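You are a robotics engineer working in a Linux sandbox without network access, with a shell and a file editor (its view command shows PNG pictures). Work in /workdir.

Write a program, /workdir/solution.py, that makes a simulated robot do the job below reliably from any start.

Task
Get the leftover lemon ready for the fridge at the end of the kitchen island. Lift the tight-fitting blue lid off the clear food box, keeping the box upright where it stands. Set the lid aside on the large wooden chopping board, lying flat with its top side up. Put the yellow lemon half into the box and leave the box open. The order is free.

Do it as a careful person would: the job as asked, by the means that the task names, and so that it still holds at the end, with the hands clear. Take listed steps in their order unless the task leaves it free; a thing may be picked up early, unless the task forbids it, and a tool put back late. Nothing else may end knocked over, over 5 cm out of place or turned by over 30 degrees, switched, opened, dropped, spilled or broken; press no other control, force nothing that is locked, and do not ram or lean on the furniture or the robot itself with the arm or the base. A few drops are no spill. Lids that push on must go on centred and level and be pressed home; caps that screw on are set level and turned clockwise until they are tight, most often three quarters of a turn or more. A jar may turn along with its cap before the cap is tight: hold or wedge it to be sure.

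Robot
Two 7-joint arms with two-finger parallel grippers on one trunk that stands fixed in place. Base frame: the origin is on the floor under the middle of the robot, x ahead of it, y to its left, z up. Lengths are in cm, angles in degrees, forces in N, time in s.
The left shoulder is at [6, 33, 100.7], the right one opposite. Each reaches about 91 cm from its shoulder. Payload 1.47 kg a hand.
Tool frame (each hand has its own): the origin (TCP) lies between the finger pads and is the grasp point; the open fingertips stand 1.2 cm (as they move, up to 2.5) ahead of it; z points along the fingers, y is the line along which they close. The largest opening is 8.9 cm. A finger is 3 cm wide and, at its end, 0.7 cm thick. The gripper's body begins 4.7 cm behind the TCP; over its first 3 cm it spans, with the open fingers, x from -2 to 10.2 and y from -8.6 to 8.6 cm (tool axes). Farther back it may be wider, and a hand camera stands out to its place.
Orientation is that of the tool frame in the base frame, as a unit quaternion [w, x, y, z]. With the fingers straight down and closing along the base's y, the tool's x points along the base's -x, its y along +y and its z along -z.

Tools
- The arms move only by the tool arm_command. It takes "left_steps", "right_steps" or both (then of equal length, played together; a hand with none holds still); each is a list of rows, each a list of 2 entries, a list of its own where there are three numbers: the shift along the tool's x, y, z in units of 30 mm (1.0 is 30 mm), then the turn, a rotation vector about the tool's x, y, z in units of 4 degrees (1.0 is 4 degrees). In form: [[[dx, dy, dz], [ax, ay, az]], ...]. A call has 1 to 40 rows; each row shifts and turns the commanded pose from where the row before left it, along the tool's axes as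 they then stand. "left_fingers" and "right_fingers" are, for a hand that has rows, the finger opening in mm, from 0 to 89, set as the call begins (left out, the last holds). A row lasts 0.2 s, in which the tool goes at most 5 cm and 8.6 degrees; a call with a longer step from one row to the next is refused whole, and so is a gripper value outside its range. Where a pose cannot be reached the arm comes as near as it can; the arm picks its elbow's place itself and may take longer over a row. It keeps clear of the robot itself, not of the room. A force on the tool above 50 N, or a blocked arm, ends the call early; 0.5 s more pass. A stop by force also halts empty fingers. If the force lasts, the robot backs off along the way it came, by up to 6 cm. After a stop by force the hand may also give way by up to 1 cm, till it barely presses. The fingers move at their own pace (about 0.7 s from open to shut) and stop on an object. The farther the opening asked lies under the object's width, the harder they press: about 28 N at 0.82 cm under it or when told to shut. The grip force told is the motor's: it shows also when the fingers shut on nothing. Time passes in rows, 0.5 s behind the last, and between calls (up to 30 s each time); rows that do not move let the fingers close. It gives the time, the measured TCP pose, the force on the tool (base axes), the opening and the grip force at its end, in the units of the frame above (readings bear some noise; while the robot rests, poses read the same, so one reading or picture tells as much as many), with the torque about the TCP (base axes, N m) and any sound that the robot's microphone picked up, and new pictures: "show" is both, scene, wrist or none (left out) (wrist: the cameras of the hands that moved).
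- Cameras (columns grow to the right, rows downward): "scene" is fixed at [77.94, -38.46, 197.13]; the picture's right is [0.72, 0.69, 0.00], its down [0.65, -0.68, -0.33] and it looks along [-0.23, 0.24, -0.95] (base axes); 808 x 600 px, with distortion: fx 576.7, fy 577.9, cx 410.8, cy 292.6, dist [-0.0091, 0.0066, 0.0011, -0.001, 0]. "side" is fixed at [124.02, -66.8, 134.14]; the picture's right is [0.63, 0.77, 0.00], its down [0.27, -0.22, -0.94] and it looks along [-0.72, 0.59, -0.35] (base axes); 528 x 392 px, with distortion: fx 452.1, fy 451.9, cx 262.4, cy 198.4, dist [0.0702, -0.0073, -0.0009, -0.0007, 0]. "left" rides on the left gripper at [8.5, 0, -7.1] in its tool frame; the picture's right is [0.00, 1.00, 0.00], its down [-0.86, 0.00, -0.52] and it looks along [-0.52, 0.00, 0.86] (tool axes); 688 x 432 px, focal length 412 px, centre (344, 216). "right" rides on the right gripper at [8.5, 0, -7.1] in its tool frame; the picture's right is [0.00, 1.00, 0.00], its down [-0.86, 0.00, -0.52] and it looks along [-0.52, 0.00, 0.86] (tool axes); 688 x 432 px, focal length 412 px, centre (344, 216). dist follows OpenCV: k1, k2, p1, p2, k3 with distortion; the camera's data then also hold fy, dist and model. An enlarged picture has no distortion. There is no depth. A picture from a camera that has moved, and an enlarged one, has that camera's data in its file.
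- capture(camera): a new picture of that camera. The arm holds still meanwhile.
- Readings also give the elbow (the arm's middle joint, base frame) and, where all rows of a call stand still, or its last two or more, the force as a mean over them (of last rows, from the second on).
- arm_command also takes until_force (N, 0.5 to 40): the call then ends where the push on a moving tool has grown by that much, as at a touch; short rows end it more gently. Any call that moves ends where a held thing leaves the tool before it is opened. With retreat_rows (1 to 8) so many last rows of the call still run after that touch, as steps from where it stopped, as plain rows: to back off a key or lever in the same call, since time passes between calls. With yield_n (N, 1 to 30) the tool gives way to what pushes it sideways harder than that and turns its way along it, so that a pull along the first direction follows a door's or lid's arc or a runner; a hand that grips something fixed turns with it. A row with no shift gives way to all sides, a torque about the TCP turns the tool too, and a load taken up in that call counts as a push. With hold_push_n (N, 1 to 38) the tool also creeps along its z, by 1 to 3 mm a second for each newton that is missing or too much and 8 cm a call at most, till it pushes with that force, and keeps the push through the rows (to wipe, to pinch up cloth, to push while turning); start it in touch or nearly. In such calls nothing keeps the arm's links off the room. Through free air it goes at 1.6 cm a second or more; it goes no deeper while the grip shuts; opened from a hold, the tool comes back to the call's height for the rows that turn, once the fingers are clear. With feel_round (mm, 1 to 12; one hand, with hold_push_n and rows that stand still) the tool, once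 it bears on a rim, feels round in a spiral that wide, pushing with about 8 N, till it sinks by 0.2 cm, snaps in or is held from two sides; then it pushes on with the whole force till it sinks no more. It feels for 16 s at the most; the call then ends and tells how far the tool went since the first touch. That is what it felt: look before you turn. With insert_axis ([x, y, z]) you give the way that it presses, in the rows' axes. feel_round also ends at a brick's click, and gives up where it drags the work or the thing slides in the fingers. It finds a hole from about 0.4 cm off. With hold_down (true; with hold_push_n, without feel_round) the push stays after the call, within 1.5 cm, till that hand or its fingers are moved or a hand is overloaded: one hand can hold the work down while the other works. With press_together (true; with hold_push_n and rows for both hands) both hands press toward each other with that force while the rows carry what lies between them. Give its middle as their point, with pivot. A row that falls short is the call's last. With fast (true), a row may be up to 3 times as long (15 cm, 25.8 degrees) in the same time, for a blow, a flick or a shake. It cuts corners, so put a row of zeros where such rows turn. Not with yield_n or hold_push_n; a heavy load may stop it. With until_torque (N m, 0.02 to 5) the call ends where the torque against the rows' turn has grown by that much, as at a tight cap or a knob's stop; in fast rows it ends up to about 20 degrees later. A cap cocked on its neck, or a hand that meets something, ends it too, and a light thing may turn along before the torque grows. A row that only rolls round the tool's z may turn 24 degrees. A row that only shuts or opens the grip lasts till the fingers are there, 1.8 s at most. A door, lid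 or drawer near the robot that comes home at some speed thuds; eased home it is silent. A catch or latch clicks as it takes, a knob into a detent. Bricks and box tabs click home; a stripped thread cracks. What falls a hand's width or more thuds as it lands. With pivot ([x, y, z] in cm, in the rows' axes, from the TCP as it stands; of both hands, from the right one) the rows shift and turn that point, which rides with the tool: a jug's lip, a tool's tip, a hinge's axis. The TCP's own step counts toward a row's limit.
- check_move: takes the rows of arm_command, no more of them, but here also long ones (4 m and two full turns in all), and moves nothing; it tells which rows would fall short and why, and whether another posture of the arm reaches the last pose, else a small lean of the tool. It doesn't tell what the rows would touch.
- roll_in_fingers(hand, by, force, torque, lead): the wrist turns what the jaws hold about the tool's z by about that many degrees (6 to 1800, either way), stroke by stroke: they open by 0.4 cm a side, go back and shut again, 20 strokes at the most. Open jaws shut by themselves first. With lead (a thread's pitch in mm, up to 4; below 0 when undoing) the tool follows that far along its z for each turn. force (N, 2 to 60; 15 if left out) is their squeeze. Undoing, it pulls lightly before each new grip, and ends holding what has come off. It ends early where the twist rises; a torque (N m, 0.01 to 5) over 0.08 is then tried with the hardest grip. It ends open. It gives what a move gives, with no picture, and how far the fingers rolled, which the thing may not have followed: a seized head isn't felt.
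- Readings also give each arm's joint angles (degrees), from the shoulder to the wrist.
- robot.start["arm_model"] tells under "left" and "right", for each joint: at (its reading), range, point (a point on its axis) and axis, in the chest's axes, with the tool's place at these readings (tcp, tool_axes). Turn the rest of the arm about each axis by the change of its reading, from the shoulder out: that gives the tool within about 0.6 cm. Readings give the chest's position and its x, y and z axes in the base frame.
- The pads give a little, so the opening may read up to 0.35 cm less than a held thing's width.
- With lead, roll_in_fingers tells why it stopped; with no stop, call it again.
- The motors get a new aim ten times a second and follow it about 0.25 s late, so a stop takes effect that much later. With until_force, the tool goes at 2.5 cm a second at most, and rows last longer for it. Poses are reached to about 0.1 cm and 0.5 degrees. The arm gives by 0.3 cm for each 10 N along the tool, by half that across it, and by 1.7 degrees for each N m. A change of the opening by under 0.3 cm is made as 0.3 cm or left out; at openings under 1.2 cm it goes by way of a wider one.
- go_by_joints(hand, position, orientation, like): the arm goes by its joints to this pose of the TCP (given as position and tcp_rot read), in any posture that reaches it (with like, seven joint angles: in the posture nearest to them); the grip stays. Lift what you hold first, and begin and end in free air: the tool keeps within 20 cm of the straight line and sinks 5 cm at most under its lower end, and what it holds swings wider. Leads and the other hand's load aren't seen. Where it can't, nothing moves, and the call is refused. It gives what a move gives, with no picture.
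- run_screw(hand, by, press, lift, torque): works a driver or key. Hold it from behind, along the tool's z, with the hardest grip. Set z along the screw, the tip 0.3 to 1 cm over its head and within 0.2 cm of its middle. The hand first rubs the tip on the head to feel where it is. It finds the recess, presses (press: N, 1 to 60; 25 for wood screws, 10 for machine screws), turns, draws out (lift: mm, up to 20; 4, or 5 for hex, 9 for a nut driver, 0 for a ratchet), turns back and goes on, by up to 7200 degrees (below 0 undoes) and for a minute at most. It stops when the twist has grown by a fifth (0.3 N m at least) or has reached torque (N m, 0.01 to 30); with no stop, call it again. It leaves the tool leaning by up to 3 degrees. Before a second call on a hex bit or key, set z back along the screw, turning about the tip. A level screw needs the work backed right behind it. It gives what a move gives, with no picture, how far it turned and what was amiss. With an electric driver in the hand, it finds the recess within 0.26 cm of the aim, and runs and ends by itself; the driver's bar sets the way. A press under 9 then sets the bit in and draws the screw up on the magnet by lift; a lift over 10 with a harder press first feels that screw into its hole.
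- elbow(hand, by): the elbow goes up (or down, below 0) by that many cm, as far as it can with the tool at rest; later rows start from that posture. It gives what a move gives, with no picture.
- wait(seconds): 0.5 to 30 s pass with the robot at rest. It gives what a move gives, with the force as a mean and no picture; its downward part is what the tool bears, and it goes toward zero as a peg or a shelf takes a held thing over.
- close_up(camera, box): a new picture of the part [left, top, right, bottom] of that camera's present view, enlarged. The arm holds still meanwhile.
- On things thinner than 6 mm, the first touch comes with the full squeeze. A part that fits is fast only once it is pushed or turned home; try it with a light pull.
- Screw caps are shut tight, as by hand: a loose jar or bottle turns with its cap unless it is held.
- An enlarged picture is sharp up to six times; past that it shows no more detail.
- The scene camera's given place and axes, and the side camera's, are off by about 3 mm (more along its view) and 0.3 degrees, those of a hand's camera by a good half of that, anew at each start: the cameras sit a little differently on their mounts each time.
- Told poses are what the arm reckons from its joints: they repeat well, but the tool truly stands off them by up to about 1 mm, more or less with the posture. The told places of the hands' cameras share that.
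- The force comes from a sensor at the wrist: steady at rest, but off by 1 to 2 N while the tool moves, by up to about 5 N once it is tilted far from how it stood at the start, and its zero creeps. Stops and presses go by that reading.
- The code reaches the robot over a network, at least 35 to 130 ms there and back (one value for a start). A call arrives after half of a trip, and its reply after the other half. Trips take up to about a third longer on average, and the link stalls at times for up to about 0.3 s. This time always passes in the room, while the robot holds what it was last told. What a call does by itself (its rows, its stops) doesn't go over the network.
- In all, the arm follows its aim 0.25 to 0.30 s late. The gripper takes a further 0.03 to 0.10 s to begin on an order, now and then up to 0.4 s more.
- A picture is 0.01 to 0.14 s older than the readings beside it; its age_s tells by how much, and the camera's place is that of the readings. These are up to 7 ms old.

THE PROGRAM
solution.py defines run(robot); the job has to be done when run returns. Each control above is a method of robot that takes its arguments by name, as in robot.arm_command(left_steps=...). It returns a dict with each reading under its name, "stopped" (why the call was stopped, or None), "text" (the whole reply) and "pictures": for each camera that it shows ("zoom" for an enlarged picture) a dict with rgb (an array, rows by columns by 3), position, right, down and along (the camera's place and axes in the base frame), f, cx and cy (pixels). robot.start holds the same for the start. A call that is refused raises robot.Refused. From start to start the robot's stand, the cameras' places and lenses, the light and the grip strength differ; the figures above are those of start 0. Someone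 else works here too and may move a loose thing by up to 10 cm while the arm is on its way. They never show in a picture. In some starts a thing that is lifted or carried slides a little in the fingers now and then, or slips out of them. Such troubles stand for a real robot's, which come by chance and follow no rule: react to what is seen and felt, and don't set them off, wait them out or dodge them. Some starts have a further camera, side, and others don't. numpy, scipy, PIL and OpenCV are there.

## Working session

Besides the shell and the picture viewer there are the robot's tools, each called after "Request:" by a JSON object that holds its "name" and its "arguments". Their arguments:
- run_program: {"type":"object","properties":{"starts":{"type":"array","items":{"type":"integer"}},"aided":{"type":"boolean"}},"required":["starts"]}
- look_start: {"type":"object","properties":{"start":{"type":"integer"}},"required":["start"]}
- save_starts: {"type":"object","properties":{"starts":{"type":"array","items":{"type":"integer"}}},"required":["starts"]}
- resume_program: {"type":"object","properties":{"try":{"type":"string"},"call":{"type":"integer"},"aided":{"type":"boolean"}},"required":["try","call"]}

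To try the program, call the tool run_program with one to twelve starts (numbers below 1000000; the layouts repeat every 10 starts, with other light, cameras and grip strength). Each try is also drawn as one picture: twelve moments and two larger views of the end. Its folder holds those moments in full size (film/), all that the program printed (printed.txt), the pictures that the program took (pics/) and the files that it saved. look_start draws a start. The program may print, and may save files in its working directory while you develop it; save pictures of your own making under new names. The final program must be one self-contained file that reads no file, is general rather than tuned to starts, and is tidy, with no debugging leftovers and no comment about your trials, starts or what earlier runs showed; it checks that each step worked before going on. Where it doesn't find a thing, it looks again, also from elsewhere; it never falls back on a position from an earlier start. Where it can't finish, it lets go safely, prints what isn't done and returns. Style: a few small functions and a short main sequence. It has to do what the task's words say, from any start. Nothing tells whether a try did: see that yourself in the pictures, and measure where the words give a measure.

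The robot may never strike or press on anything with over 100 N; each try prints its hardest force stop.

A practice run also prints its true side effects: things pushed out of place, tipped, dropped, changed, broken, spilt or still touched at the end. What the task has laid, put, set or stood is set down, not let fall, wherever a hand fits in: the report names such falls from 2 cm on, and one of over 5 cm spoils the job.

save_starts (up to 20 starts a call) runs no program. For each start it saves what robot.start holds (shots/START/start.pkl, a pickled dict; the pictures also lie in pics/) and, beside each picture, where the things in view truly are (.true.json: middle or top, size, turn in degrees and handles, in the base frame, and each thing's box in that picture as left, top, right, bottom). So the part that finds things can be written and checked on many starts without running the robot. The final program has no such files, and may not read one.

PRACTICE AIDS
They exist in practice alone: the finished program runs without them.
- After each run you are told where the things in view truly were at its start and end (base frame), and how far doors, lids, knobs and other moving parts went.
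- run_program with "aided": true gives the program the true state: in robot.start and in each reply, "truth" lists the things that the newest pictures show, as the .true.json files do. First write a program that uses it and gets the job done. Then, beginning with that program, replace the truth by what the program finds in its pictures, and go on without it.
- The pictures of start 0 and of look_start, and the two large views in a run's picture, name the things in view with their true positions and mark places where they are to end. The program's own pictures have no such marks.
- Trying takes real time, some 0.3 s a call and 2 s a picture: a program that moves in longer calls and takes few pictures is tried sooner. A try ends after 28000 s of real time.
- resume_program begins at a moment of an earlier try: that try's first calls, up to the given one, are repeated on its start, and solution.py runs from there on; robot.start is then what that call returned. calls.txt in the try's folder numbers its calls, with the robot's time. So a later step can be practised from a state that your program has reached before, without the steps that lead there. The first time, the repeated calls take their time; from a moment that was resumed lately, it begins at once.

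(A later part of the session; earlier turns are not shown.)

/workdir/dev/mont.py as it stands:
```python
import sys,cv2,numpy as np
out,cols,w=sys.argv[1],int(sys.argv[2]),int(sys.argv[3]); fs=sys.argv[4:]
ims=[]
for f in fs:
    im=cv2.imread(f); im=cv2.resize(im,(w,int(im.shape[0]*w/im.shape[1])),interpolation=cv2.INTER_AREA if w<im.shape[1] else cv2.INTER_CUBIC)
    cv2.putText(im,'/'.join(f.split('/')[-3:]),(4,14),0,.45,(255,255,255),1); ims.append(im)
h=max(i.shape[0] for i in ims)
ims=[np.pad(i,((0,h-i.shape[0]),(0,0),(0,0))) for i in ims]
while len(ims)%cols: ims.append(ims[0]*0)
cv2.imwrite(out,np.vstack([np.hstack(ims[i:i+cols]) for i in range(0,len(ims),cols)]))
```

View /tmp/m1014.png

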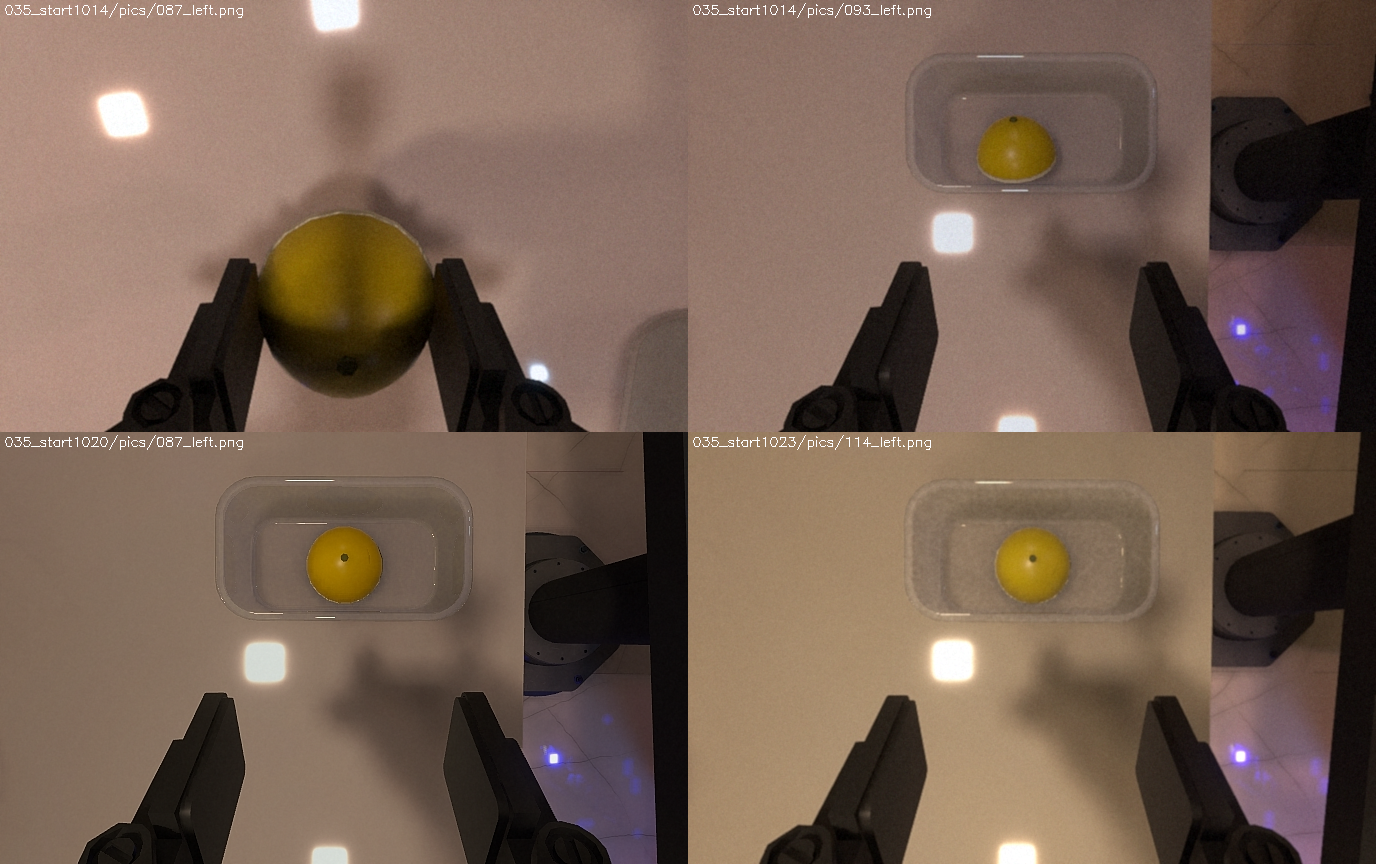

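```bash
cd /workdir && R=""; L=""; for s in $(seq 1012 1023); do R="$R $(ls runs/035_start$s/pics/*_right.png | tail -1)"; L="$L $(ls runs/035_start$s/pics/*_left.png | tail -1)"; done; python3 dev/mont.py /tmp/lids.png 4 400 $R; python3 dev/mont.py /tmp/lemons.png 4 400 $L; md5sum solution.py runs/035_start1023/solution.py; grep -nE "open\(|imwrite|\.save|dbg|spy|truth" solution.py
```

```text
09627fc09eafb94a374f2ca67c53d3f4  solution.py
09627fc09eafb94a374f2ca67c53d3f4  runs/035_start1023/solution.py
```

View /tmp/lids.png

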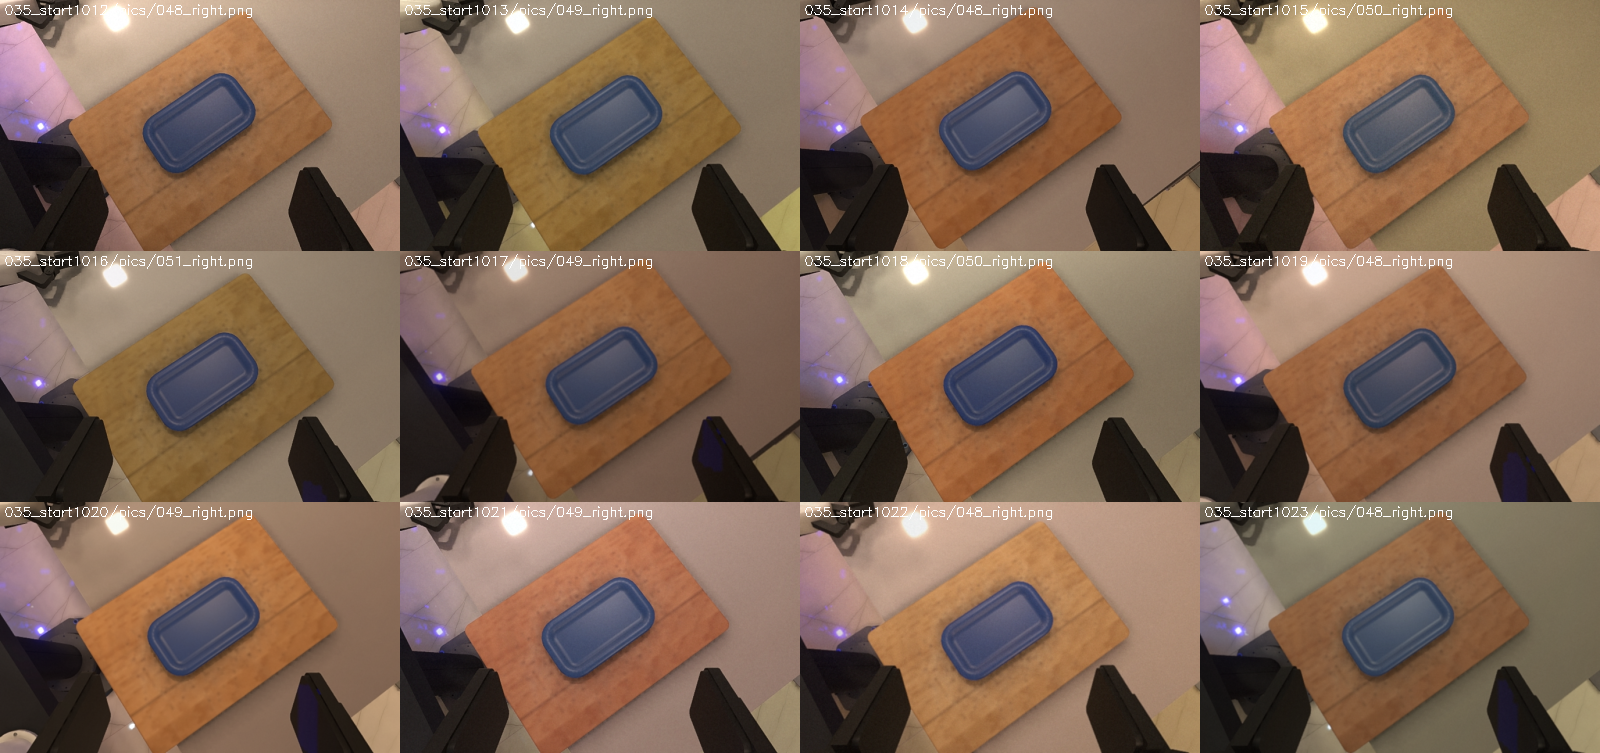

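View /tmp/lemons.png

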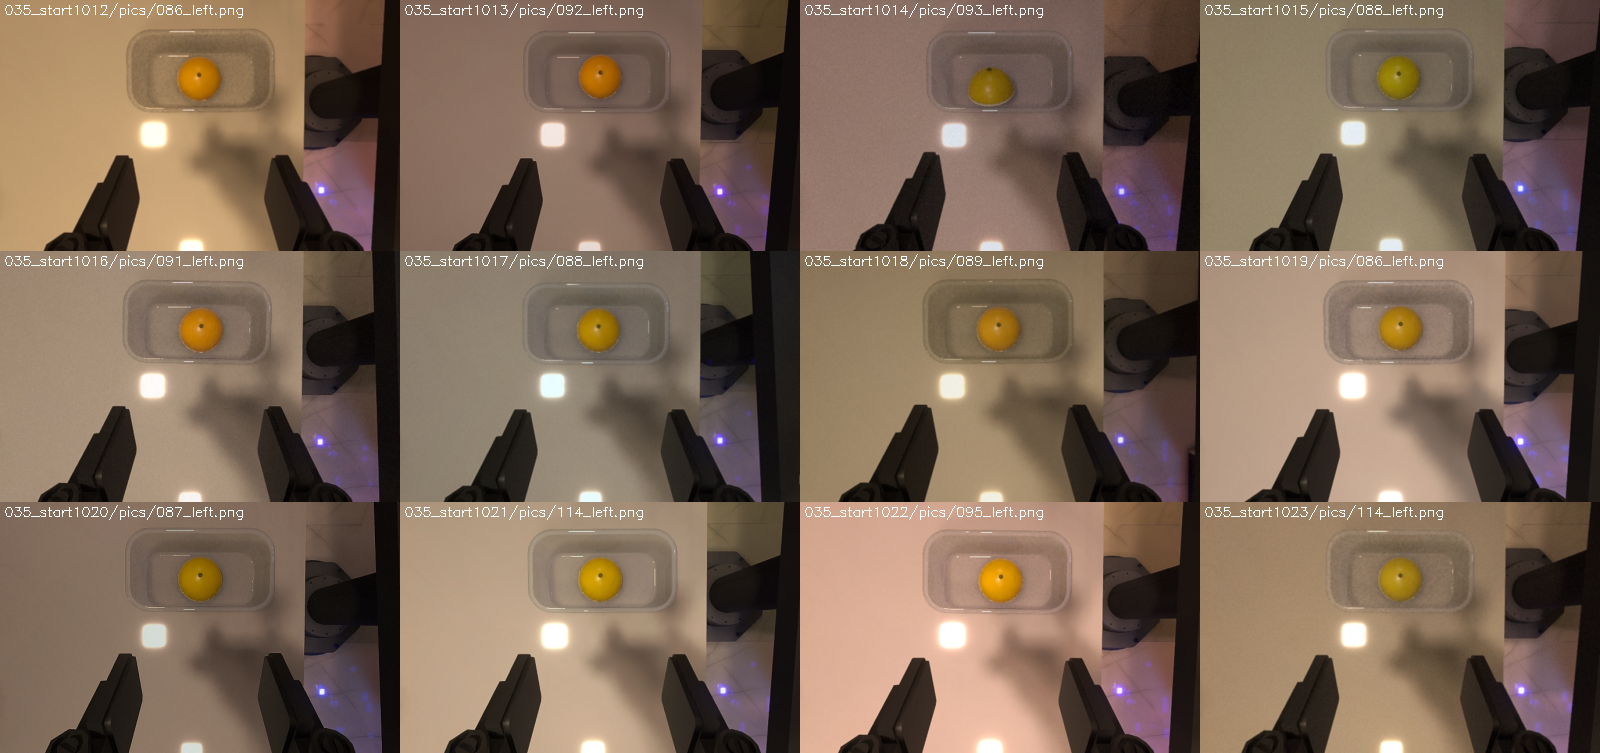

